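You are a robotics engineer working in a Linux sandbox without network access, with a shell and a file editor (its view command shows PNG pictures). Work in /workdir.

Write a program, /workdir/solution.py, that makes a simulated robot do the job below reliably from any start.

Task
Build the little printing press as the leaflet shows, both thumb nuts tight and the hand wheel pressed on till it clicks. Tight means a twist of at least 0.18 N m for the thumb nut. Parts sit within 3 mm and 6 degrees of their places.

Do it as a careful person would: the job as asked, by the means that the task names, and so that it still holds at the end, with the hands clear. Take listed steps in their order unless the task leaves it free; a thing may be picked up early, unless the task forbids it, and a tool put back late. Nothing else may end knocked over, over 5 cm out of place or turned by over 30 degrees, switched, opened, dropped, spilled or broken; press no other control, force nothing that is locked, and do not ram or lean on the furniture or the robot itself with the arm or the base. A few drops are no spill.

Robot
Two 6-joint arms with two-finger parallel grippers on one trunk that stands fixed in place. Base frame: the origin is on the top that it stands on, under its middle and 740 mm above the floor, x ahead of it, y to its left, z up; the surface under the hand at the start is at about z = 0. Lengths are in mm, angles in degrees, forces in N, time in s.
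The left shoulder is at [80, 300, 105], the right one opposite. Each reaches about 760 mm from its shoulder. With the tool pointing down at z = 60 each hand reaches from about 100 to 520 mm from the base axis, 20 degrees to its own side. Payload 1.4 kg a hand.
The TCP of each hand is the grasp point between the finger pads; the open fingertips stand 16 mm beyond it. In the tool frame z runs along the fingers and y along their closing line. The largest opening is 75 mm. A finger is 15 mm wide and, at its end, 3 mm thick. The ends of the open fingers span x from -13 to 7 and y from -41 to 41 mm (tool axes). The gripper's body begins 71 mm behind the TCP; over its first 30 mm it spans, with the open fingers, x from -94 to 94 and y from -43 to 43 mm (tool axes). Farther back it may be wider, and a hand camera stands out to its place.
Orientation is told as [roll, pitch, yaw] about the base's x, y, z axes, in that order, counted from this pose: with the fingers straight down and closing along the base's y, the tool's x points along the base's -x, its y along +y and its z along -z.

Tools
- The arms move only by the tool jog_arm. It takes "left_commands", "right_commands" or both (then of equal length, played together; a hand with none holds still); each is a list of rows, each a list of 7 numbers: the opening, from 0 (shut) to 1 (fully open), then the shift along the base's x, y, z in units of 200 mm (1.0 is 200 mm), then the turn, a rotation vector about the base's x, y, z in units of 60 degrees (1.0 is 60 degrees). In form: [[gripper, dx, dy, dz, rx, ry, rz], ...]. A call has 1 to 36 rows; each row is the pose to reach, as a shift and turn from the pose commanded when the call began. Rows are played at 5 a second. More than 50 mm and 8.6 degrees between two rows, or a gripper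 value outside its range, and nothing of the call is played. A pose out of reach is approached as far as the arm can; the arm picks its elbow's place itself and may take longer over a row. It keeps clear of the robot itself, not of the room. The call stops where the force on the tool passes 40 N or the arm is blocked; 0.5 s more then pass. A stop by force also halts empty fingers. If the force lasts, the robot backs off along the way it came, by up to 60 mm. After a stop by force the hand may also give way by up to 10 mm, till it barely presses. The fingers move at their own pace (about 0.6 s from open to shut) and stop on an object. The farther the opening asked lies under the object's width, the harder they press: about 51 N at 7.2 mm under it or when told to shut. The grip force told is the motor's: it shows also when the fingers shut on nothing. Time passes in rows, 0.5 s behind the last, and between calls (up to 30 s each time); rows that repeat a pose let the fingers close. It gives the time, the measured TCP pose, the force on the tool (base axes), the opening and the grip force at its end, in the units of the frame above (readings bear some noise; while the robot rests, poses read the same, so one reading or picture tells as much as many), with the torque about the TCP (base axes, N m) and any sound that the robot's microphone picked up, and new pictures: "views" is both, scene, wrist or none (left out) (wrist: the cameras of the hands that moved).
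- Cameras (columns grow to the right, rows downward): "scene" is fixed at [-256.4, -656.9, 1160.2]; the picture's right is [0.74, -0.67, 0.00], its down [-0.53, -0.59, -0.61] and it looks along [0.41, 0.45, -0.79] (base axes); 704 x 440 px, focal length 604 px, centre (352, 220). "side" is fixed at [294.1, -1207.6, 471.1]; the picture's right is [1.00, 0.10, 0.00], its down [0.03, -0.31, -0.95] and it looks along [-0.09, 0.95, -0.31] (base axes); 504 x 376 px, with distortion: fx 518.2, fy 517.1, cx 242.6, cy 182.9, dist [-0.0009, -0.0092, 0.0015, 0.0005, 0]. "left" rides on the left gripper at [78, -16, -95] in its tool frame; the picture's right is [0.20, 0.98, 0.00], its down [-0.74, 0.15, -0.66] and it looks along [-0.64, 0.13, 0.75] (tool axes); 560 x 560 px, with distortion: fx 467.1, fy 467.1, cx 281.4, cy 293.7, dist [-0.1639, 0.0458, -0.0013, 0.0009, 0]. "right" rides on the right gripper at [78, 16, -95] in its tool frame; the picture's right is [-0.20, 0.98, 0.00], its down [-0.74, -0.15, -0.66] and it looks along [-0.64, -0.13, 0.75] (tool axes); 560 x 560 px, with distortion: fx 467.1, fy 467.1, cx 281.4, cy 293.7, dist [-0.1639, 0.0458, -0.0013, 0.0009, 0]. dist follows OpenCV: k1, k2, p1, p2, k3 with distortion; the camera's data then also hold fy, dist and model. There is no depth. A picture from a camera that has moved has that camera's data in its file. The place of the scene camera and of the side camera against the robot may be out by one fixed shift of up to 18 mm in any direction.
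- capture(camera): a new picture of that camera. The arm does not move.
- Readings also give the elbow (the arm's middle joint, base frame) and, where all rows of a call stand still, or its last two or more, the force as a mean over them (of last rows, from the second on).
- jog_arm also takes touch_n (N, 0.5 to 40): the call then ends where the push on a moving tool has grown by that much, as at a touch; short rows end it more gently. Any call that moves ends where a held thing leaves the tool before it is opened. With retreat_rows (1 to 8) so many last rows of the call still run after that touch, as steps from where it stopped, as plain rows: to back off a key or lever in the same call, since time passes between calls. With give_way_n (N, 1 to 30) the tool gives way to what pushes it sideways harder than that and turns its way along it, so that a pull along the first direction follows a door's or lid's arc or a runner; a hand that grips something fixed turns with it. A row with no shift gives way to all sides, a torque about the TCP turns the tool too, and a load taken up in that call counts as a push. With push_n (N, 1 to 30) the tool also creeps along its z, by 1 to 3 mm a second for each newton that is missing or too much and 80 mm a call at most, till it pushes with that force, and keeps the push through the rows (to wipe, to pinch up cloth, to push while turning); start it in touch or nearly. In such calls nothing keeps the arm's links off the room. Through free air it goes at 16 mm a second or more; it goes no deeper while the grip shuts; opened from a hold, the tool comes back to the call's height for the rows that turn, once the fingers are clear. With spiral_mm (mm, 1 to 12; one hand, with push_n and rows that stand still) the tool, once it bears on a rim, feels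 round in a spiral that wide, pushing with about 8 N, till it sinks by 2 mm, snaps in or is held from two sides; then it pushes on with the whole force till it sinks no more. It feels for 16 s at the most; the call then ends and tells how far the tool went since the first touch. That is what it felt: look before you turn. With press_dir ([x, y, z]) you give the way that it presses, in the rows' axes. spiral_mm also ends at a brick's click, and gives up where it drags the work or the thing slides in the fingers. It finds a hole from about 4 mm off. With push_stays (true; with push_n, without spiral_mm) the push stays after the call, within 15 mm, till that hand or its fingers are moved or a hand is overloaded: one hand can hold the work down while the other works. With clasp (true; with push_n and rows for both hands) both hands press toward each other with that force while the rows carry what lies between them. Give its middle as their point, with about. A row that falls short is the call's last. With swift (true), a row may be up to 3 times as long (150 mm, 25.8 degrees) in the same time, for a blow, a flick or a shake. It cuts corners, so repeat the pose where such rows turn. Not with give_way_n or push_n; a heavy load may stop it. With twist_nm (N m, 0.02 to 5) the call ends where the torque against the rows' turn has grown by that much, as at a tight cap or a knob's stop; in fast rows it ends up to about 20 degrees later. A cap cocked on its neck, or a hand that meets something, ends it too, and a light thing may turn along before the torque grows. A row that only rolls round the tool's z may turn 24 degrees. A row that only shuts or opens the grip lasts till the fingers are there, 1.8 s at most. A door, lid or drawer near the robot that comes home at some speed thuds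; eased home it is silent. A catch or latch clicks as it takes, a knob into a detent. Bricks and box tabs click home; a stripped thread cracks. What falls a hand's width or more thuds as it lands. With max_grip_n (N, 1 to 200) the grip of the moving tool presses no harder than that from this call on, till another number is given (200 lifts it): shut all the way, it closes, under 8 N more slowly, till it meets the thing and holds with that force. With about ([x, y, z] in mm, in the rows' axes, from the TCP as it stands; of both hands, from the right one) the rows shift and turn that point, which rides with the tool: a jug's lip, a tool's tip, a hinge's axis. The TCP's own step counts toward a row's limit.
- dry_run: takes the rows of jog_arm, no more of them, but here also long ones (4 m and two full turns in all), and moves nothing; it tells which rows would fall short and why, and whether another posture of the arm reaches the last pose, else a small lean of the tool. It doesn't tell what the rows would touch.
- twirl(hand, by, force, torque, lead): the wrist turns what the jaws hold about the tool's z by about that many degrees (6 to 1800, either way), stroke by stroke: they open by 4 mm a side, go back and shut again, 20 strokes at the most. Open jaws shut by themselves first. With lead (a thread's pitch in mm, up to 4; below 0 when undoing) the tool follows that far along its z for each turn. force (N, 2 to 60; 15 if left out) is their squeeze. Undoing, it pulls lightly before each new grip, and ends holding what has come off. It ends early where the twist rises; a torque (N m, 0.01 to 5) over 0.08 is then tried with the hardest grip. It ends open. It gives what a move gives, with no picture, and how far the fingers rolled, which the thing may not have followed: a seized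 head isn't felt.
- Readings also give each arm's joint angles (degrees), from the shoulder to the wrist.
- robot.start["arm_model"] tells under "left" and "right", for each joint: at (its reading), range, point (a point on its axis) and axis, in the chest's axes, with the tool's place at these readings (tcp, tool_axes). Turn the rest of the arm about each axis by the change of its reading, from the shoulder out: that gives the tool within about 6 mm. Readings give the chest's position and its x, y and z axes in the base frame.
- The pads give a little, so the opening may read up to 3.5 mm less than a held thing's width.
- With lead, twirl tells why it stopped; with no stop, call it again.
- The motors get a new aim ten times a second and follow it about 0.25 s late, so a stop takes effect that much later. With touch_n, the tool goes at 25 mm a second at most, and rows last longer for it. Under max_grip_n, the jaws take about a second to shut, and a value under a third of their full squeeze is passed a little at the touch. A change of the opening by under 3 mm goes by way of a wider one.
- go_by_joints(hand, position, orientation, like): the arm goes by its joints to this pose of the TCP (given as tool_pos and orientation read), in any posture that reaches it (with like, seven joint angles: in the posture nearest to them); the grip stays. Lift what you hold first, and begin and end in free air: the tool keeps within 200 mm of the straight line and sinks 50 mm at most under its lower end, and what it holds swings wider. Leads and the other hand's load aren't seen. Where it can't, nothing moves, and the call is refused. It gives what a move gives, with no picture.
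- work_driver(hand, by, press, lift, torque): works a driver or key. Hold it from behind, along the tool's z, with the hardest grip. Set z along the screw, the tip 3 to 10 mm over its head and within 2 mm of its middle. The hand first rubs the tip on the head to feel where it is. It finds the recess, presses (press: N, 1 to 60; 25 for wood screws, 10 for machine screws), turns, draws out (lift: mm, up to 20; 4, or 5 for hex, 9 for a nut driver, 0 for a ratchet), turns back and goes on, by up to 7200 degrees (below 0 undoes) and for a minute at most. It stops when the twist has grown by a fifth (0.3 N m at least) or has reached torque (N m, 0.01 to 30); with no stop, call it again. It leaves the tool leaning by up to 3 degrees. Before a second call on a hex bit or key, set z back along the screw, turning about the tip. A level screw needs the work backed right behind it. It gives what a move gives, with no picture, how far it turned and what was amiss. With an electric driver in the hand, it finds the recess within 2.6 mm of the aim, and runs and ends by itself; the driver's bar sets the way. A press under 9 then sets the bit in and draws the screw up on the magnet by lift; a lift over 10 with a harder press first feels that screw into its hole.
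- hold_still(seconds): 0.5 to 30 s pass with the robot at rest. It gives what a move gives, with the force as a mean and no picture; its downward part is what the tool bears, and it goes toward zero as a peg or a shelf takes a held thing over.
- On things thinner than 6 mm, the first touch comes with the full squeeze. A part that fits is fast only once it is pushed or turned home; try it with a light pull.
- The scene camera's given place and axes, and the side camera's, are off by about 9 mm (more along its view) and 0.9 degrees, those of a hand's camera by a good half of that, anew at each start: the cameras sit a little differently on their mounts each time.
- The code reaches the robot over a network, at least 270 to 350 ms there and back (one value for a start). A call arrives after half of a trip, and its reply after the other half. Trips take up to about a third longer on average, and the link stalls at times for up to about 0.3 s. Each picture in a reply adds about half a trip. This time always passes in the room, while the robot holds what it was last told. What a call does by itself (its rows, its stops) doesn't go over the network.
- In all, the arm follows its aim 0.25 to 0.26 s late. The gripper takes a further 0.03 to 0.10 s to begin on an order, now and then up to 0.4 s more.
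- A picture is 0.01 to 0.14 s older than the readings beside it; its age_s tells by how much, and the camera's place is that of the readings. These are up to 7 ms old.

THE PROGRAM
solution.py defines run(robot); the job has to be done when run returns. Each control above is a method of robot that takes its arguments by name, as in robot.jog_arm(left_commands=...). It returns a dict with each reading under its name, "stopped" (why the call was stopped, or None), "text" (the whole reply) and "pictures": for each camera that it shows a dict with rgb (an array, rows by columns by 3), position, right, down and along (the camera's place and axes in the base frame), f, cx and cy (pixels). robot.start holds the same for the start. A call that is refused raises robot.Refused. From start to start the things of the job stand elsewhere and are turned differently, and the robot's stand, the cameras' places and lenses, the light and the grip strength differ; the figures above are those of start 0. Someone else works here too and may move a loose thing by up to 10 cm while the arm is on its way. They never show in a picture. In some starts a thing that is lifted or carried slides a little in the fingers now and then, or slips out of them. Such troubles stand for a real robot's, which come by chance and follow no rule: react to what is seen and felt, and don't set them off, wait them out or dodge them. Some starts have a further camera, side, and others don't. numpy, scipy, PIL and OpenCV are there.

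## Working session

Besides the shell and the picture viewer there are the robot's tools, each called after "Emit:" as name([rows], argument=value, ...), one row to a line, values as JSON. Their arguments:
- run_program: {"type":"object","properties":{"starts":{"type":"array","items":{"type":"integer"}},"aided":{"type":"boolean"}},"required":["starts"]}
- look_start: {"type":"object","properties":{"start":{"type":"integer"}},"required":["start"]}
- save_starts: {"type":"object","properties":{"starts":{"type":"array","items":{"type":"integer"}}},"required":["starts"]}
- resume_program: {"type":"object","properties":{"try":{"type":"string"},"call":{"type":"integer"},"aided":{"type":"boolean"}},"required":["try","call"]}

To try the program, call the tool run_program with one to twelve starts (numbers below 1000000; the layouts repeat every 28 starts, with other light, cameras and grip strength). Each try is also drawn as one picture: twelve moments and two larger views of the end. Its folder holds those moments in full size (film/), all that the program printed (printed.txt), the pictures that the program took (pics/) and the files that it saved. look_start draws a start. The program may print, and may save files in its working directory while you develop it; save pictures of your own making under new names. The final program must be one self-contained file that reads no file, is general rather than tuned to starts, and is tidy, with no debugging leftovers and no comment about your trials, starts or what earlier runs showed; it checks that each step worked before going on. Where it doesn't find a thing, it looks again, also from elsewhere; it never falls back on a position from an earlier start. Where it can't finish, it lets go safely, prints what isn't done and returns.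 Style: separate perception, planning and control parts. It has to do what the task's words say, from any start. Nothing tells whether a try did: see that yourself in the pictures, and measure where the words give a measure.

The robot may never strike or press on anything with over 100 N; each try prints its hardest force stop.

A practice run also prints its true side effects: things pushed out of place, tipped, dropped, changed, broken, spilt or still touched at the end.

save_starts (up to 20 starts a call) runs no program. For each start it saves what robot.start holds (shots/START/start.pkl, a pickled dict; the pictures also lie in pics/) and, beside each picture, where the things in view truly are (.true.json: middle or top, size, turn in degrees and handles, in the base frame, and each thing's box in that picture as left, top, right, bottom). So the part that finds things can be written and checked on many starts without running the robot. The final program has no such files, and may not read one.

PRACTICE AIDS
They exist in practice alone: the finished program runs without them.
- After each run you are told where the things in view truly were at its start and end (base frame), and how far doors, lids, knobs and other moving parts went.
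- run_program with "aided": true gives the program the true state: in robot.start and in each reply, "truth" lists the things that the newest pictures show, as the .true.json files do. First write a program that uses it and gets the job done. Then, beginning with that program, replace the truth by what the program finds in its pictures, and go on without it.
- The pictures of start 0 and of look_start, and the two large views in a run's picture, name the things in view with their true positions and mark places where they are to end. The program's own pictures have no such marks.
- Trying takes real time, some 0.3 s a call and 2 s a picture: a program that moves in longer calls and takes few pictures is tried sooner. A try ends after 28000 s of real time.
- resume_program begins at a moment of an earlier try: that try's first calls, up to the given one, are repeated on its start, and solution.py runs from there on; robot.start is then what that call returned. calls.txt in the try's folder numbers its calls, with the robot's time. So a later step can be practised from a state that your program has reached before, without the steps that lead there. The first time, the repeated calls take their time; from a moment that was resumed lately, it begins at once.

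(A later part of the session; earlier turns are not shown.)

```bash
cd /workdir && ls -la . src tmp | head -120 && cat build.py && wc -l src/*.py
```

```text
.:
total 44
drwxr-xr-x  8 agent agent 4096 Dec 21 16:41 .
drwxr-xr-x 22 root  root  4096 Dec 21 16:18 ..
-rw-r--r--  1 agent agent  237 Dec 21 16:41 build.py
drwxr-xr-x  2 agent agent 4096 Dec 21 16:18 pics
drwxr-xr-x 15 agent agent 4096 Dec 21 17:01 runs
drwxr-xr-x 30 agent agent 4096 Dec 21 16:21 shots
-rw-r--r--  1 agent agent 1210 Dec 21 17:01 solution.py
drwxr-xr-x  2 agent agent 4096 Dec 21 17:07 src
drwxr-xr-x  3 agent agent 4096 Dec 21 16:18 start0
drwxr-xr-x  3 agent agent 4096 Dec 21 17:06 tmp

src:
total 80
drwxr-xr-x 2 agent agent 4096 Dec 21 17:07 .
drwxr-xr-x 8 agent agent 4096 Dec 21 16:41 ..
-rw-r--r-- 1 agent agent 2974 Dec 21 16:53 p00_geometry.py
-rw-r--r-- 1 agent agent 3314 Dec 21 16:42 p10_kinematics.py
-rw-r--r-- 1 agent agent 5384 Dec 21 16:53 p15_shapes.py
-rw-r--r-- 1 agent agent 9193 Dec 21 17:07 p16_parts.py
-rw-r--r-- 1 agent agent 8252 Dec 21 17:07 p20_camera.py
-rw-r--r-- 1 agent agent 7359 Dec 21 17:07 p30_calibration.py
-rw-r--r-- 1 agent agent 5854 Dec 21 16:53 p40_fitting.py
-rw-r--r-- 1 agent agent 1480 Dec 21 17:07 p50_scene.py
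-rw-r--r-- 1 agent agent 8745 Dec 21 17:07 p60_clearance.py

tmp:
total 420488
drwxr-xr-x 3 agent agent     4096 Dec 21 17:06 .
drwxr-xr-x 8 agent agent     4096 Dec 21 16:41 ..
-rw-r--r-- 1 agent agent 35178106 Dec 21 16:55 P_006_start1.pkl
-rw-r--r-- 1 agent agent 54012202 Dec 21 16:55 P_007_start13.pkl
-rw-r--r-- 1 agent agent 72845920 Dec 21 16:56 P_011_start0.pkl
-rw-r--r-- 1 agent agent 72845920 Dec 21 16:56 P_011_start10.pkl
-rw-r--r-- 1 agent agent 72845920 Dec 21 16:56 P_011_start20.pkl
-rw-r--r-- 1 agent agent 72844975 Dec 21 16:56 P_011_start34.pkl
-rw-r--r-- 1 agent agent    74467 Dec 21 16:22 T.pkl
drwxr-xr-x 2 agent agent     4096 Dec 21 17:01 __pycache__
-rw-r--r-- 1 agent agent   952773 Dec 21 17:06 a.png
-rw-r--r-- 1 agent agent  2147153 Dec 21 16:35 b.png
-rw-r--r-- 1 agent agent     1447 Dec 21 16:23 base.py
-rw-r--r-- 1 agent agent     2399 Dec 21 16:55 c1.py
-rw-r--r-- 1 agent agent      773 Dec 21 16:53 c2.py
-rw-r--r-- 1 agent agent      718 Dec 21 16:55 c3.py
-rw-r--r-- 1 agent agent 27416367 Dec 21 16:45 cal.pkl
-rw-r--r-- 1 agent agent     1161 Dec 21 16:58 d_fing.py
-rw-r--r-- 1 agent agent     1192 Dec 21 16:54 d_frame.py
-rw-r--r-- 1 agent agent      886 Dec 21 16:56 d_frame2.py
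-rw-r--r-- 1 agent agent     4308 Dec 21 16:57 d_parts.py
-rw-r--r-- 1 agent agent     3157 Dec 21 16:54 dims.py
-rw-r--r-- 1 agent agent     4618 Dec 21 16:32 ex.py
-rw-r--r-- 1 agent agent     1106 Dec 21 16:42 ex2.py
-rw-r--r-- 1 agent agent     1177 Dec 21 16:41 g1.py
-rw-r--r-- 1 agent agent     2848 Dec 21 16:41 g2.py
-rw-r--r-- 1 agent agent     1331 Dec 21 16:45 g3.py
-rw-r--r-- 1 agent agent     2446 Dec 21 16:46 g4.py
-rw-r--r-- 1 agent agent     1050 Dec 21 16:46 g5.py
-rw-r--r-- 1 agent agent      313 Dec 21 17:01 h1.py
-rw-r--r-- 1 agent agent      518 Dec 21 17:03 h2.py
-rw-r--r-- 1 agent agent     1236 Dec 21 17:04 h3.py
-rw-r--r-- 1 agent agent      686 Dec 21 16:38 hand.py
-rw-r--r-- 1 agent agent     2483 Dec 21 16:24 kin.py
-rw-r--r-- 1 agent agent      571 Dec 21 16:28 leaf.py
-rw-r--r-- 1 agent agent  2248385 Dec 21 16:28 leaf0.png
-rw-r--r-- 1 agent agent  2246036 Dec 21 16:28 leaf1.png
-rw-r--r-- 1 agent agent  2101886 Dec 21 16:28 leaf2.png
-rw-r--r-- 1 agent agent    41122 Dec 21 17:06 lib.py
-rw-r--r-- 1 agent agent      891 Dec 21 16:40 rect.py
-rw-r--r-- 1 agent agent  1360115 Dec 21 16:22 s0.png
-rw-r--r-- 1 agent agent  2460141 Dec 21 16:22 scenes0.png
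-rw-r--r-- 1 agent agent  2415307 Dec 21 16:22 scenes12.png
-rw-r--r-- 1 agent agent  2407372 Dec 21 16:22 scenes18.png
-rw-r--r-- 1 agent agent  1654633 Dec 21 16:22 scenes24.png
-rw-r--r-- 1 agent agent  2289701 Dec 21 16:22 scenes6.png
-rw-r--r-- 1 agent agent      904 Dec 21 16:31 show.py
-rw-r--r-- 1 agent agent      759 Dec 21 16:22 tab.py
-rw-r--r-- 1 agent agent      346 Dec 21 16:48 v1.py
-rw-r--r-- 1 agent agent      286 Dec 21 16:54 v2.py
-rw-r--r-- 1 agent agent      732 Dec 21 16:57 v3.py
-rw-r--r-- 1 agent agent      712 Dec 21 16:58 v4.py
-rw-r--r-- 1 agent agent      739 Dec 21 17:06 v5.py
-rw-r--r-- 1 agent agent     1243 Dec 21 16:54 vz.py
import glob,sys
parts=[open(f).read().strip('\n') for f in sorted(glob.glob('/workdir/src/p*.py'))]
txt='\n\n\n'.join(parts)+'\n'
open('/workdir/tmp/lib.py','w').write(txt)
if len(sys.argv)>1: open('/workdir/solution.py','w').write(txt)
  110 src/p00_geometry.py
   75 src/p10_kinematics.py
   98 src/p15_shapes.py
  183 src/p16_parts.py
  171 src/p20_camera.py
  156 src/p30_calibration.py
  110 src/p40_fitting.py
   45 src/p50_scene.py
  178 src/p60_clearance.py
 1126 total
```

```bash
cd /workdir && cat src/p00_geometry.py src/p10_kinematics.py src/p15_shapes.py
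```

```text
"""Builds the little printing press with a two-armed robot.

The file has three parts. PERCEPTION places each hand camera against the grid of
the work board and fits solid models of the parts to the pictures. PLANNING
chooses grasps, viewpoints and paths. CONTROL moves the arms and carries out the
leaflet's steps, checking each one. Lengths are in mm; poses are 4 x 4 matrices.
"""
import itertools
from dataclasses import dataclass, field
from functools import cached_property, lru_cache

import cv2
import numpy as np
from scipy import ndimage
from scipy.spatial import ConvexHull
from scipy.spatial.transform import Rotation

# =============================================================================
# Geometry
# =============================================================================

X, Y, Z = np.eye(3)


def unit(v):
    v = np.asarray(v, float)
    return v / np.maximum(np.linalg.norm(v, axis=-1, keepdims=True), 1e-12)


def exp_so3(v):
    return cv2.Rodrigues(np.asarray(v, float))[0]


def log_so3(r):
    return Rotation.from_matrix(r).as_rotvec()


def nearest_rotation(m):
    u, _, vt = np.linalg.svd(m)
    return u @ vt


def pose(position=(0, 0, 0), rotation=None):
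    t = np.eye(4)
    t[:3, 3] = position
    if rotation is not None:
        t[:3, :3] = rotation
    return t


def shift(x=0.0, y=0.0, z=0.0):
    return pose((x, y, z))


def turn(axis, degrees):
    return pose(rotation=exp_so3(unit(axis) * np.radians(degrees)))


def twist(v):
    """The pose made of a shift v[:3] and a rotation vector v[3:] (radians)."""
    return pose(v[:3], exp_so3(v[3:]))


def inverse(t):
    return pose(-t[:3, :3].T @ t[:3, 3], t[:3, :3].T)


def apply(t, points):
    return np.asarray(points, float) @ t[:3, :3].T + t[:3, 3]


def difference(a, b):
    """Shift and rotation vector (radians) that lead from pose a to pose b."""
    return np.r_[b[:3, 3] - a[:3, 3], log_so3(b[:3, :3] @ a[:3, :3].T)]


def displaced(t, d):
    """Pose t shifted by d[:3] and turned about its own origin by d[3:]."""
    return pose(t[:3, 3] + d[:3], exp_so3(d[3:]) @ t[:3, :3])


def gap(a, b):
    """Distance (mm) and angle (degrees) between two poses."""
    d = difference(a, b)
    return float(np.linalg.norm(d[:3])), float(np.degrees(np.linalg.norm(d[3:])))


def between(a, b, u):
    return displaced(a, difference(a, b) * u)


def angle_between(a, b):
    return float(np.degrees(np.arccos(np.clip(unit(a) @ unit(b), -1, 1))))


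def swing(a, b):
    """The smallest rotation that takes direction a to direction b."""
    a, b = unit(a), unit(b)
    axis = np.cross(a, b)
    if np.linalg.norm(axis) < 1e-9:
        return np.eye(3) if a @ b > 0 else exp_so3(np.pi * unit(np.cross(a, X if abs(a[0]) < 0.9 else Y)))
    return exp_so3(unit(axis) * np.arccos(np.clip(a @ b, -1, 1)))


def heading(t):
    return float(np.degrees(np.arctan2(t[1, 0], t[0, 0])))


def wrap(angle, period=360.0):
    return (angle + period / 2) % period - period / 2
# =============================================================================
# Kinematics
# =============================================================================

SIDES = {"left": 1, "right": -1}
LINKS = np.array([[0, 0, 0], [20, 0, 0], [0, 0, 264], [-60, 0, 245], [0, 0, 74], [0, 0, 0]], float)
JOINT_AXES = np.array([Z, Y, Y, Y, X, Z])
JOINT_LIMITS = np.radians([[-140, -88, 2, -88, -88, -118], [140, 118, 175, 88, 88, 118]])
TCP_OFFSET = np.array([44.0, 0.0, 166.3])
LINK_MASSES = [(1, 1.5, (0, 0, 130)), (2, 1.0, (-54, 0, 122)), (3, 0.5, (0, 0, 55)), (4, 0.4, (0, 0, 35)),
               (5, 0.8, (10, 0, 75))]
TOOL_DOWN = np.diag([-1.0, 1.0, -1.0])
MAX_OPENING = 75.0


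def arm_base(hand):
    return np.array([59.9, 300.0 * SIDES[hand], 105.0])


def link_poses(hand, q):
    t, poses = pose(arm_base(hand)), []
    for link, axis, angle in zip(LINKS, JOINT_AXES, q):
        t = t @ pose(link, exp_so3(axis * angle))
        poses.append(t)
    return poses


def forward(hand, q):
    return link_poses(hand, q)[-1] @ pose(TCP_OFFSET)


def backward(hand, tool):
    """Joint angles (elbow up) for one tool pose or many; NaN where the arm is too short."""
    r = tool[..., :3, :3]
    wrist = tool[..., :3, 3] - r @ TCP_OFFSET - arm_base(hand)
    swivel = np.arctan2(wrist[..., 1], wrist[..., 0])
    c, s = np.cos(swivel)[..., None], np.sin(swivel)[..., None]
    ahead, aside = c * r[..., 0, :] + s * r[..., 1, :], c * r[..., 1, :] - s * r[..., 0, :]
    pitch = (np.arctan2(ahead[..., 2], r[..., 2, 2]) + 0.5) % (2 * np.pi) - 0.5
    out = np.hypot(wrist[..., 0], wrist[..., 1]) - LINKS[1, 0] - LINKS[4, 2] * np.sin(pitch)
    up = wrist[..., 2] - LINKS[4, 2] * np.cos(pitch)
    upper, lower = LINKS[2, 2], np.linalg.norm(LINKS[3])
    cosine = (out ** 2 + up ** 2 - upper ** 2 - lower ** 2) / (2 * upper * lower)
    bend = np.arccos(np.where(np.abs(cosine) < 1, cosine, np.nan))
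    shoulder = np.arctan2(out, up) - np.arctan2(lower * np.sin(bend), upper + lower * np.cos(bend))
    elbow = bend + np.arctan2(-LINKS[3, 0], LINKS[3, 2])
    return np.stack([swivel, shoulder, elbow, pitch - shoulder - elbow,
                     -np.arcsin(np.clip(aside[..., 2], -1, 1)), np.arctan2(aside[..., 0], aside[..., 1])], -1)


def joint_margin(q):
    """Degrees left to the nearest joint limit; a nearly straight elbow counts as one."""
    margin = np.degrees(np.minimum(q - JOINT_LIMITS[0], JOINT_LIMITS[1] - q))
    margin[..., 2] = np.minimum(margin[..., 2], (np.degrees(q[..., 2]) - 22) / 2)
    return np.nan_to_num(margin.min(-1), nan=-99.0)


def gravity_torques(links):
    torques = np.zeros(6)
    for link, mass, centre in LINK_MASSES:
        point = apply(links[link], centre)
        for j in range(1, link + 1):
            lever, axis = (point - links[j][:3, 3]) / 1000, links[j][:3, :3] @ JOINT_AXES[j]
            torques[j] += 9.81 * mass * (lever[0] * axis[1] - lever[1] * axis[0])
    return torques


def read_pose(reply, hand):
    turned = Rotation.from_euler("xyz", reply[hand + "_orientation"], degrees=True).as_matrix()
    return pose(reply[hand + "_tool_pos"], turned @ TOOL_DOWN)


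def camera_mount(start, hand):
    """The nominal pose of a hand's camera in its tool frame."""
    return inverse(read_pose(start, hand)) @ Picture(start["pictures"][hand]).pose
# =============================================================================
# Solid models
# =============================================================================

class Solid:
    """A convex piece with its face planes and its edges, each with the normals of its two faces."""

    def __init__(self, corners, bevel=0.0, paint=None):
        self.corners, self.bevel, self.paint = np.asarray(corners, float), bevel, paint
        hull = ConvexHull(self.corners)
        _, first, face = np.unique(hull.equations.round(4) + 0.0, axis=0, return_index=True, return_inverse=True)
        self.planes, face = hull.equations[first], face.ravel()
        self.triangles = self.corners[hull.simplices]
        self.edges = [(*self.corners[np.delete(simplex, k)], self.planes[face[i], :3], self.planes[face[j], :3])
                      for i, simplex in enumerate(hull.simplices) for k, j in enumerate(hull.neighbors[i])
                      if face[i] < face[j]]

    def moved(self, t):
        return Solid(apply(t, self.corners), self.bevel, self.paint)


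def box(x, y, z, bevel=0.0, paint=None):
    """A box from its ranges; a single number stands for the range from its negative to itself."""
    return Solid(list(itertools.product(*[r if np.ndim(r) else (-r, r) for r in (x, y, z)])), bevel, paint)


def prism(axis, section, span, bevel=0.0, paint=None):
    """A convex section, given in the two other axes, drawn out along axis 0, 1 or 2."""
    return Solid([np.insert(np.array(p, float), axis, s) for p in section for s in span], bevel, paint)


def circle(radius, centre=(0, 0), sides=32, phase=0.0):
    angles = np.radians(phase) + np.arange(sides) * 2 * np.pi / sides
    return np.c_[np.cos(angles), np.sin(angles)] * radius + centre


def cylinder(axis, radius, span, centre=(0, 0), bevel=0.0, paint=None):
    return prism(axis, circle(radius, centre, 32 if radius > 8 else 16), span, bevel, paint)


def rim(axis, radius, level, facing, centre=(0, 0)):
    """The edges of a round hole in a face that looks along (facing = 1) or against an axis."""
    ring = [np.insert(p, axis, level) for p in circle(radius, centre, 16)]
    normal = np.eye(3)[axis] * facing
    return [(a, b, normal, normal) for a, b in zip(ring, ring[1:] + ring[:1])]


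class Shape:
    """A union of convex solids, with points along its edges for fitting and on its skin for clearance."""

    def __init__(self, solids, rims=(), step=1.5, grain=5.0):
        self.solids, self.grain = solids, grain
        self.planes = np.vstack([s.planes for s in solids])
        self.first_plane = np.cumsum([0] + [len(s.planes) for s in solids[:-1]])
        self.corners = np.vstack([s.corners for s in solids])
        self.low, self.high = self.corners.min(0), self.corners.max(0)
        rows = []
        for k, edges, bevel in [(k, s.edges, s.bevel) for k, s in enumerate(solids)] + [(-1, rims, 0.0)]:
            for a, b, n1, n2 in edges:
                count = max(1, round(np.linalg.norm(b - a) / step))
                points = a + np.outer((np.arange(count) + 0.5) / count, b - a)
                rows.append(np.c_[points, np.tile(np.r_[unit(b - a), n1, n2, bevel, k], (count, 1))])
        rows = np.vstack(rows)
        owner = rows[:, 13].astype(int)
        others = np.where(owner[:, None] == np.arange(len(solids)), np.inf, self.distances(rows[:, :3]))
        rows = rows[(others.min(1) > 0.05) | (owner < 0)]
        self.points, self.tangent, self.n1, self.n2 = np.split(rows[:, :12], 4, axis=1)
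        self.bevel, self.owner = rows[:, 12], rows[:, 13].astype(int)
        self.crease = ((self.n1 * self.n2).sum(1) < 0.85) | (self.owner < 0)

    @cached_property
    def skin(self):
        """The corners, and points about one grain apart on all faces."""
        points = [self.corners]
        for a, b, c in np.vstack([s.triangles for s in self.solids]):
            n = int(max(np.linalg.norm([b - a, c - a, c - b], axis=1)) / self.grain * 1.5) + 1
            i, j = np.triu_indices(n + 1)
            points.append(a + np.outer(i / n, b - a) + np.outer(1 - j / n, c - a))
        points = np.vstack(points)
        points = points[self.distances(points).min(1) > -0.5]
        outward = -np.linalg.norm((points - (self.low + self.high) / 2) / (self.high - self.low), axis=1)
        points = points[np.argsort(outward, kind="stable")]
        return points[np.sort(np.unique(np.floor(points / self.grain), axis=0, return_index=True)[1])]

    def distances(self, points):
        """For each point and solid: how far outside it lies at least (below 0 inside)."""
        return np.maximum.reduceat(points @ self.planes[:, :3].T + self.planes[:, 3], self.first_plane, axis=1)

    def first_hit(self, eye, points, swell=0.0):
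        """For rays from the eye to the points: the share of the way at which each solid is met (or inf)."""
        toward = (points - eye) @ self.planes[:, :3].T
        at = (swell - self.planes[:, 3] - self.planes[:, :3] @ eye) / np.where(np.abs(toward) < 1e-9, 1e-9, toward)
        enter = np.maximum.reduceat(np.where(toward <= -1e-9, at, 0.0), self.first_plane, axis=1)
        leave = np.minimum.reduceat(np.where(toward > -1e-9, at, np.inf), self.first_plane, axis=1)
        return np.where(enter < leave, enter, np.inf)

    def hides(self, eye, points, swell):
        return self.first_hit(eye, points, swell).min(1) < 1
```

```bash
cd /workdir && cat src/p16_parts.py src/p20_camera.py
```

```text
# =============================================================================
# The parts of the press, and the robot's own body
# =============================================================================
# The frame's x runs along the rollers, toward the hand wheel; its name plate faces -y.

POST_X, STUD_Y, POST_TOP, STUD_TOP = 46.0, 21.0, 118.0, 134.0
BOTH = (-1, 1)
SAME = (np.eye(4),)
HALF_TURN = (np.eye(4), turn(Z, 180))


@dataclass
class Grip:
    """A place for the pads: its middle, the closing line, and how far the fingertips pass it."""
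    point: tuple
    across: np.ndarray
    width: float
    leads: tuple
    cost: float = 0.0


@dataclass(eq=False)
class Kind:
    """A kind of part. Its seats are poses in the frame, reached along the direction opposite to way_out."""
    name: str
    shape: Shape
    colour: str
    grips: list
    seats: list = ()
    entry: float = 0.0              # distance from the seat at which the close fit begins
    drop: float = 4.0               # distance from the seat at which it may be let go
    alike: tuple = HALF_TURN        # turns that leave it as it is
    round_about: np.ndarray = None
    ups: tuple = (Z,)               # its axes that can point up when it rests, the usual one first
    way_out: np.ndarray = field(default_factory=Z.copy)

    @property
    def middle(self):
        return (self.shape.low + self.shape.high) / 2

    @property
    def radius(self):
        return float(np.linalg.norm(self.shape.corners - self.middle, axis=1).max())

    @cached_property
    def symmetries(self):
        rolls = SAME if self.round_about is None else [turn(self.round_about, a) for a in range(0, 360, 15)]
        return np.array([roll @ t for roll in rolls for t in self.alike])

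    def standing(self, up):
        """Its pose when it rests at the origin with this axis up."""
        t = pose(rotation=swing(up, Z))
        middle, lowest = apply(t, self.middle), apply(t, self.shape.corners)[:, 2].min()
        return shift(-middle[0], -middle[1], -lowest) @ t

    def nearest(self, t, reference):
        """Pose t, turned in a way that leaves the part as it is, as near as can be to the reference."""
        options = [t @ s for s in self.alike]
        if self.round_about is not None:
            axes = [o[:3, :3] @ self.round_about for o in options]
            options = [pose(o[:3, 3], swing(reference[:3, :3] @ self.round_about, axis) @ reference[:3, :3])
                       for o, axis in zip(options, axes)]
        return min(options, key=lambda o: gap(o, reference)[1])


def frame_shape():
    solids = [box(69.7, 64.8, (0, 11.8), 2.0, "teal"), box(31, (-65.3, -64), (1, 11), 0, "yellow")]
    for a in BOTH:
        x = (a * POST_X - 5.9, a * POST_X + 5.9)
        solids += [box(x, 31.8, (11, 23.8), 0.3, "teal"), box(31.7, (a * 47.4, a * 56.6), (49.6, 57), 1.0)]
        for b in BOTH:
            solids += [box(x, (b * 8.5, b * 31.8), (12, POST_TOP), 1.6, "teal"),
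                       cylinder(2, 2.85, (117, 133.7 if a != b else 123.7), (a * POST_X, b * STUD_Y), 0.7),
                       cylinder(2, 3.9, (11, 50), (a * 25, b * 52))]
    return Shape(solids, step=3.0)


def bearing_solids(height, paint):
    """An H section with a notch for the shaft in its top."""
    floor, solids = height - 11, []
    for x, y in (((-9.4, -6.5), 13.9), ((6.5, 9.4), 13.9), ((-6.5, 6.5), 7.9)):
        solids.append(box(x, y, (0, floor), 0.2, paint))
        ear = np.array([(5.4, floor), (y, floor), (y, height), (7.45, height), (5.4, height - 5)])
        solids += [prism(0, ear * (s, 1), x, 0.2, paint) for s in BOTH]
    return solids


def brass_shape():
    lips = [prism(2, np.array([(6.5, 7.9), (-6.5, 7.9), (6.5, 13)]) * s, (22.7, 22.9), 0, "yellow") for s in BOTH]
    return Shape(bearing_solids(22.9, "yellow") + lips, step=1.0)


def white_shape():
    return Shape([s.moved(shift(z=39.9) @ turn(X, 180)) for s in bearing_solids(39.9, "white")], step=1.2)


def roller_shape(shaft_end, paint):
    return Shape([cylinder(0, 16, (-35.6, 35.6), bevel=2.0, paint=paint),
                  cylinder(0, 5, (-57.6, shaft_end), bevel=0.8)], step=2.0)


def bed_shape():
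    handles = [box(21.8, (s * 83.2, s * 94.9), (5.7, 21.7), 1.5, "black") for s in BOTH]
    return Shape([box(38.9, 94.9, (0, 5.7), 0.8)] + handles, step=2.5)


def bridge_shape():
    bars = [box((s * 36.6, s * 55.4), 31.9, (0, 7.8), 0.3, "teal") for s in BOTH]
    holes = [edge for a in BOTH for b in BOTH for level, facing in ((0, -1), (7.8, 1))
             for edge in rim(2, 3.75, level, facing, (a * POST_X, b * STUD_Y))]
    return Shape(bars + [box(36.6, 12.9, (0, 7.8), 0.3, "teal")], holes, step=2.0)


def nut_shape():
    return Shape([cylinder(2, 12.7, (5.6, 15.7), bevel=0.9, paint="yellow"), cylinder(2, 7.2, (0, 6), paint="yellow")],
                 rim(2, 3.35, 15.7, 1) + rim(2, 3.35, 0, -1), step=1.0)


def wheel_shape():
    lobes = np.vstack([circle(28, sides=8)] + [circle(27.2, sides=8, phase=s * 8) for s in BOTH])
    return Shape([prism(0, lobes, (7.9, 24.5), 2.0, "red"), cylinder(0, 11, (0, 9), bevel=0.3, paint="red")],
                 rim(0, 5.25, 0, -1))


FRAME = Kind("frame", frame_shape(), "teal",
             [Grip((a * POST_X, b * STUD_Y, 104), X, 12, (14,)) for a in BOTH for b in BOTH], alike=SAME)
BRASS = Kind("brass bearing", brass_shape(), "yellow",
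             [Grip((0, 0, 13), X, 19, (7, 9)), Grip((0, 0, 12), Y, 28, (7,), 1.5), Grip((0, 0, 12), Z, 23, (7,), 3)],
             [shift(s * POST_X, 0, 24) for s in BOTH], entry=94, drop=30, ups=(Z, X, Y, -Z))
STEEL = Kind("steel roller", roller_shape(57.6, "steel"), "steel",
             [Grip((x, 0, 0), Y, 32, (7, 9), abs(x) / 6) for x in (0, 5, -5)],
             [shift(z=41)], entry=21, drop=14, round_about=X)
BED = Kind("bed", bed_shape(), "black", [Grip((0, 89, 15), Y, 12, (7,))], [shift(z=57)], entry=61)
PAD = Kind("felt pad", Shape([box(27.9, 64.9, (0, 3.7), 0.5, "red")], step=2.5), "red",
           [Grip((0, y, 2), X, 56, (4, 1), y / 30) for y in (0, 15, 25, 35, 45)], [shift(z=63)], drop=6,
           alike=HALF_TURN + tuple(shift(z=3.7) @ turn(a, 180) for a in (X, Y)))
BLACK = Kind("black roller", roller_shape(77.6, "black"), "black",
             [Grip((x, 0, 0), Y, 32, (7, 9), abs(x) / 10) for x in (0, 8, -8, 16, -16)],
             [shift(z=83)], alike=SAME, round_about=X)
WHITE = Kind("white bearing", white_shape(), "white",
             [Grip((0, 0, 31), X, 19, (4, 7)), Grip((0, 0, 22), X, 19, (6,), 1), Grip((0, 0, 30), Y, 28, (6, 9), 1.5)],
             [shift(s * POST_X, 0, 77.5) for s in BOTH], entry=40.5, drop=12, ups=(Z, X, Y, -Z))
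BRIDGE = Kind("bridge", bridge_shape(), "teal", [Grip((0, 0, 4), Y, 26, (7, 2.5))], [shift(z=POST_TOP)], entry=16,
              alike=HALF_TURN + tuple(shift(z=7.8) @ turn(a, 180) for a in (X, Y)))
NUT = Kind("thumb nut", nut_shape(), "yellow", [Grip((0, 0, 11), Y, 25, (5,))],
           [shift(s * POST_X, -s * STUD_Y, 126) for s in BOTH], entry=8, alike=SAME, round_about=Z, ups=(Z, -Z, X))
WHEEL = Kind("hand wheel", wheel_shape(), "red", [Grip((16, 0, 0), Y, 53, (8, 5))], [shift(57, 0, 83)], entry=21,
             alike=SAME, round_about=X, ups=(Z, -X), way_out=X)
STOCK = {FRAME: 1, BRIDGE: 1, PAD: 1, WHEEL: 1, NUT: 2, BRASS: 2, BLACK: 1, BED: 1, STEEL: 1, WHITE: 2}


def finger_solids(side, opening):
    """One finger in the tool frame, as three pieces from its tip to its root."""
    levels = [(15.9, (-7.6, 5.1), (0.3, 3.3)), (-12.5, (-28.8, 6.4), (0.3, 7.3)), (-50, (-63.1, 5.8), (3.0, 24.2)),
              (-70, (-105, 6.5), (0.3, 27))]
    rings = [[(x, side * (y + opening / 2), z) for x in xs for y in ys] for z, xs, ys in levels]
    return [Solid(a + b, 0.4) for a, b in zip(rings, rings[1:])]


FINGERS = {side: Shape(finger_solids(side, 0.0)) for side in BOTH}
FINGERTIPS = {side: Shape(FINGERS[side].solids[:1], step=50, grain=3.5) for side in BOTH}
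FINGER_ROOTS = {side: Shape(FINGERS[side].solids[1:], step=50, grain=6.0) for side in BOTH}
PALM = Shape([box((-96, 8), 43, (-100, -71))], step=50, grain=7.0)
HAND_BACK = Shape([cylinder(2, 32, (-200, -95), (-44, 0)), box((64, 106), 36, (-126, -82)),
                   box((-20, 80), 30, (-136, -108))], step=50, grain=11.0)
ARM_LINKS = {1: Shape([box(34, 40, (-30, 295))], step=50),
             2: Shape([box((-90, 30), 40, (-30, 50)), box((-90, -30), 32, (0, 280))], step=50),
             3: Shape([box((-80, 35), 36, (-35, 110))], step=50)}
ARM_BALLS = {2: [(-60, 0, z) for z in range(40, 250, 35)], 3: [(0, 0, 0), (0, 0, 74), (-45, 0, 74)]}
ARM_BALL_RADIUS = 40.0
ARM_FOOT = Shape([cylinder(2, 44, (-105, 30)), box(38, 102, (-105, -99))], step=50)
MAST = Shape([cylinder(2, 53, (0, 55)), cylinder(2, 45, (0, 115)),
              cylinder(2, 25, (0, 600)).moved(shift(z=100) @ turn(Y, -20))], step=50)


def finger_pieces(tool, opening):
    return [(FINGERS[side], tool @ shift(y=side * opening / 2)) for side in BOTH]


def hand_pieces(tool, opening):
    pieces = [(PALM, tool), (HAND_BACK, tool)]
    return pieces + [(part[side], tool @ shift(y=side * opening / 2))
                     for part in (FINGERTIPS, FINGER_ROOTS) for side in BOTH]
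# =============================================================================
# PERCEPTION: pictures and the grid of the work board
# =============================================================================

GRID_PITCH = 50.0
BOARD_TOP = 6.0


class Picture:
    """One picture, its lens and the camera's pose (right, down, along) in the world."""

    def __init__(self, data):
        self.rgb = np.ascontiguousarray(data["rgb"])
        self.height, self.width = self.rgb.shape[:2]
        self.focal = np.array([data["f"], data.get("fy", data["f"])], float)
        self.centre = np.array([data["cx"], data["cy"]], float) - 0.5
        self.dist = np.array(data.get("dist", np.zeros(5)), float)
        axes = np.array([data["right"], data["down"], data["along"]], float).T
        self.pose = pose(data["position"], nearest_rotation(axes))
        self.blocked = np.zeros((self.height, self.width), bool)
        self.occluders = []

    @property
    def smooth(self):
        return smoothed(self)

    @property
    def log(self):
        return np.log(self.smooth + 10)

    def pixels(self, points):
        """Pixels of points given in the camera's frame; far outside for those not in view."""
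        z = np.maximum(points[..., 2], 1e-3)
        x, y = points[..., 0] / z, points[..., 1] / z
        k1, k2, p1, p2, k3 = self.dist
        r2 = np.minimum(x * x + y * y, 4.0)
        s = 1 + r2 * (k1 + r2 * (k2 + r2 * k3))
        u = x * s + 2 * p1 * x * y + p2 * (r2 + 2 * x * x)
        v = y * s + p1 * (r2 + 2 * y * y) + 2 * p2 * x * y
        return np.clip(np.stack([u, v], -1) * self.focal + self.centre, -5000, 5000)

    def project(self, points):
        return self.pixels(apply(inverse(self.pose), points))

    def rays(self, pixels):
        """Rays in the camera's frame, with z = 1."""
        k = np.array([[self.focal[0], 0, self.centre[0]], [0, self.focal[1], self.centre[1]], [0, 0, 1]])
        flat = np.asarray(pixels, float).reshape(-1, 1, 2)
        xy = cv2.undistortPointsIter(flat, k, self.dist, None, None, (cv2.TERM_CRITERIA_COUNT, 12, 0))
        return np.c_[xy.reshape(-1, 2), np.ones(len(flat))]

    def on_level(self, pixels, z):
        """Where the rays through these pixels meet the level plane at height z."""
        d = self.rays(pixels) @ self.pose[:3, :3].T
        return self.pose[:3, 3] + d * ((z - self.pose[2, 3]) / np.minimum(d[:, 2], -1e-3))[:, None]

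    def silhouette(self, shape, t, paint=None):
        """The pixels that a shape covers, or its solids of one paint."""
        mask = np.zeros((self.height, self.width), np.uint8)
        for solid in shape.solids:
            if paint in (None, solid.paint):
                ends = np.array([edge[:2] for edge in solid.edges])
                points = apply(inverse(self.pose) @ t, np.vstack([ends[:, 0], ends[:, 1], ends.mean(1)]))
                if points[:, 2].min() > 10:
                    cv2.fillConvexPoly(mask, cv2.convexHull(self.pixels(points).round().astype(np.int32)), 1)
        return mask

    def frames(self, pixels, margin):
        return ((pixels >= margin) & (pixels <= np.array([self.width, self.height]) - 1 - margin)).all(-1)

    def sees(self, pixels, margin=3):
        u, v = np.moveaxis(np.clip(pixels.round().astype(int), 0, [self.width - 1, self.height - 1]), -1, 0)
        return self.frames(pixels, margin) & ~self.blocked[v, u]


@lru_cache(maxsize=6)
def smoothed(picture):
    return cv2.GaussianBlur(picture.rgb.astype(np.float32), (0, 0), 0.7)


def sample(image, pixels):
    """Bilinear values of an image at an array of pixels."""
    flat = pixels.reshape(-1, 2).astype(np.float32)
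    rows = len(flat) // 1000 + 1
    grid = np.zeros((rows * 1000, 2), np.float32)
    grid[:len(flat)] = flat
    out = cv2.remap(image, grid.reshape(rows, 1000, 2), None, cv2.INTER_LINEAR, borderMode=cv2.BORDER_REPLICATE)
    return out.reshape((rows * 1000,) + image.shape[2:])[:len(flat)].reshape(pixels.shape[:-1] + image.shape[2:])


def grid_line_points(picture):
    """Middles of thin, slightly bright lines on an even ground: rays, and normals of their sight planes."""
    log = picture.log
    grey = cv2.GaussianBlur(log.mean(2), (0, 0), 0.9)
    gy, gx = np.gradient(grey)
    gxy, gxx = np.gradient(gx)
    gyy = np.gradient(gy, axis=0)
    a, b, c = (cv2.GaussianBlur(g, (0, 0), 0.8) for g in (gxx, gxy, gyy))
    strength = np.hypot((a - c) / 2, b) - (a + c) / 2
    floor = max(3.5 * np.median(np.abs(a - c)), 0.0012)
    across = 0.5 * np.arctan2(-2 * cv2.GaussianBlur(b, (0, 0), 2.0), cv2.GaussianBlur(c - a, (0, 0), 2.0))
    nx, ny = np.cos(across), np.sin(across)
    step = (gx * nx + gy * ny) / np.maximum(-(gxx * nx * nx + 2 * gxy * nx * ny + gyy * ny * ny), 1e-5)
    v, u = np.nonzero((strength > floor) & (np.abs(step) < 0.6) & ~picture.blocked)
    if len(u) < 50:
        return np.zeros((0, 3)), np.zeros((0, 3))
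    normal = np.c_[nx[v, u], ny[v, u]]
    points = np.c_[u, v] + normal * step[v, u, None]
    middle, one, other = (sample(log, points + normal * d) for d in (0, 5, -5))
    rise = (middle - (one + other) / 2).mean(1)
    even = np.abs(one - other).max(1) < 0.03 + 0.5 * rise
    plain = np.ptp(one, axis=1) < 0.5
    keep = even & plain & (rise > 0.015) & (rise < 0.45) & picture.sees(points, 6)
    mask = np.zeros(grey.shape, np.uint8)
    mask[v[keep], u[keep]] = 1
    _, labels, stats, _ = cv2.connectedComponentsWithStats(cv2.dilate(mask, np.ones((2, 2), np.uint8)))
    keep &= stats[labels[v, u], 2:4].max(1) >= 12
    if keep.sum() < 50:
        return np.zeros((0, 3)), np.zeros((0, 3))
    points, along = points[keep], normal[keep] @ [[0, 1], [-1, 0]]
    rays = picture.rays(points)
    return rays, unit(np.cross(rays, picture.rays(points + along)))


def locate_on_grid(lines, guess, rough):
    """The camera's pose over the grid (whose lines lie at whole pitches, at z = 0), or None.

    Returns the pose and the 6 x 6 information of its shift and turn.
    """
    rays, planes = lines
    if len(rays) < 150:
        return None
    t = guess.copy()
    for width in (0.16, 0.1, 0.06, 0.04, 0.03, 0.03) if rough else ():
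        n = planes @ t[:3, :3].T
        axis = np.eye(3)[np.argmin(np.abs(n[:, :2]), 1)]
        miss = (n * axis).sum(1)
        w = np.exp(-(miss / width) ** 2) * ((rays @ t[2, :3]) < -0.35)
        j = np.cross(n, axis)
        t[:3, :3] = exp_so3(np.linalg.solve((j.T * w) @ j + 0.3 * np.eye(3), -(j.T * w) @ miss)) @ t[:3, :3]
    n = planes @ t[:3, :3].T
    d = rays @ t[:3, :3].T
    keep = (np.abs(n[:, :2]).min(1) < 0.11) & (unit(d)[:, 2] < -0.33)
    if keep.sum() < 150:
        return None
    rays, d, across = rays[keep], d[keep], 1 - np.argmin(np.abs(n[keep, :2]), 1)
    index = np.arange(len(rays))
    if rough:
        heights = t[2, 3] + np.arange(-30, 30.1, 1.0)
        waves = np.exp(2j * np.pi / GRID_PITCH * heights[:, None] * (-d[index, across] / d[:, 2]))
        sums = np.stack([waves[:, across == k].sum(1) for k in (0, 1)], 1)
        best = np.argmax(np.abs(sums).sum(1) * (1 - 0.15 * ((heights - t[2, 3]) / 30) ** 2))
        t[2, 3] = heights[best]
        t[:2, 3] += wrap(-np.angle(sums[best]) * GRID_PITCH / (2 * np.pi) - t[:2, 3], GRID_PITCH)
    for width in (16, 10, 6, 4, 2.5, 1.5, 1.0, 0.8, 0.8):
        d = rays @ t[:3, :3].T
        depth = -t[2, 3] / np.minimum(d[:, 2], -1e-3)
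        miss = wrap(t[across, 3] + depth * d[index, across], GRID_PITCH)
        slope = np.eye(3)[across] - np.outer(d[index, across] / d[:, 2], Z)
        per_pixel = depth * np.linalg.norm(slope @ t[:3, :2], axis=1) / 467
        j = np.c_[slope, np.cross(d * depth[:, None], slope)] / per_pixel[:, None]
        miss = miss / per_pixel
        w = 1 / (1 + (miss / width) ** 2) ** 2
        info = (j.T * w) @ j
        t = displaced(t, np.linalg.solve(info + np.diag([0.05] * 3 + [2000] * 3), -(j.T * w) @ miss))
    good = np.abs(miss) < 0.8
    cell = np.round((t[across, 3] + depth * d[index, across]) / GRID_PITCH)
    counts = [(np.unique(cell[good & (across == k)], return_counts=True)[1] >= 25).sum() for k in (0, 1)]
    if min(counts) < 2 or sum(counts) < 5 or good.sum() < 200 or good.mean() < 0.3:
        return None
    return t, info * min(1.0, 300 / good.sum())
```

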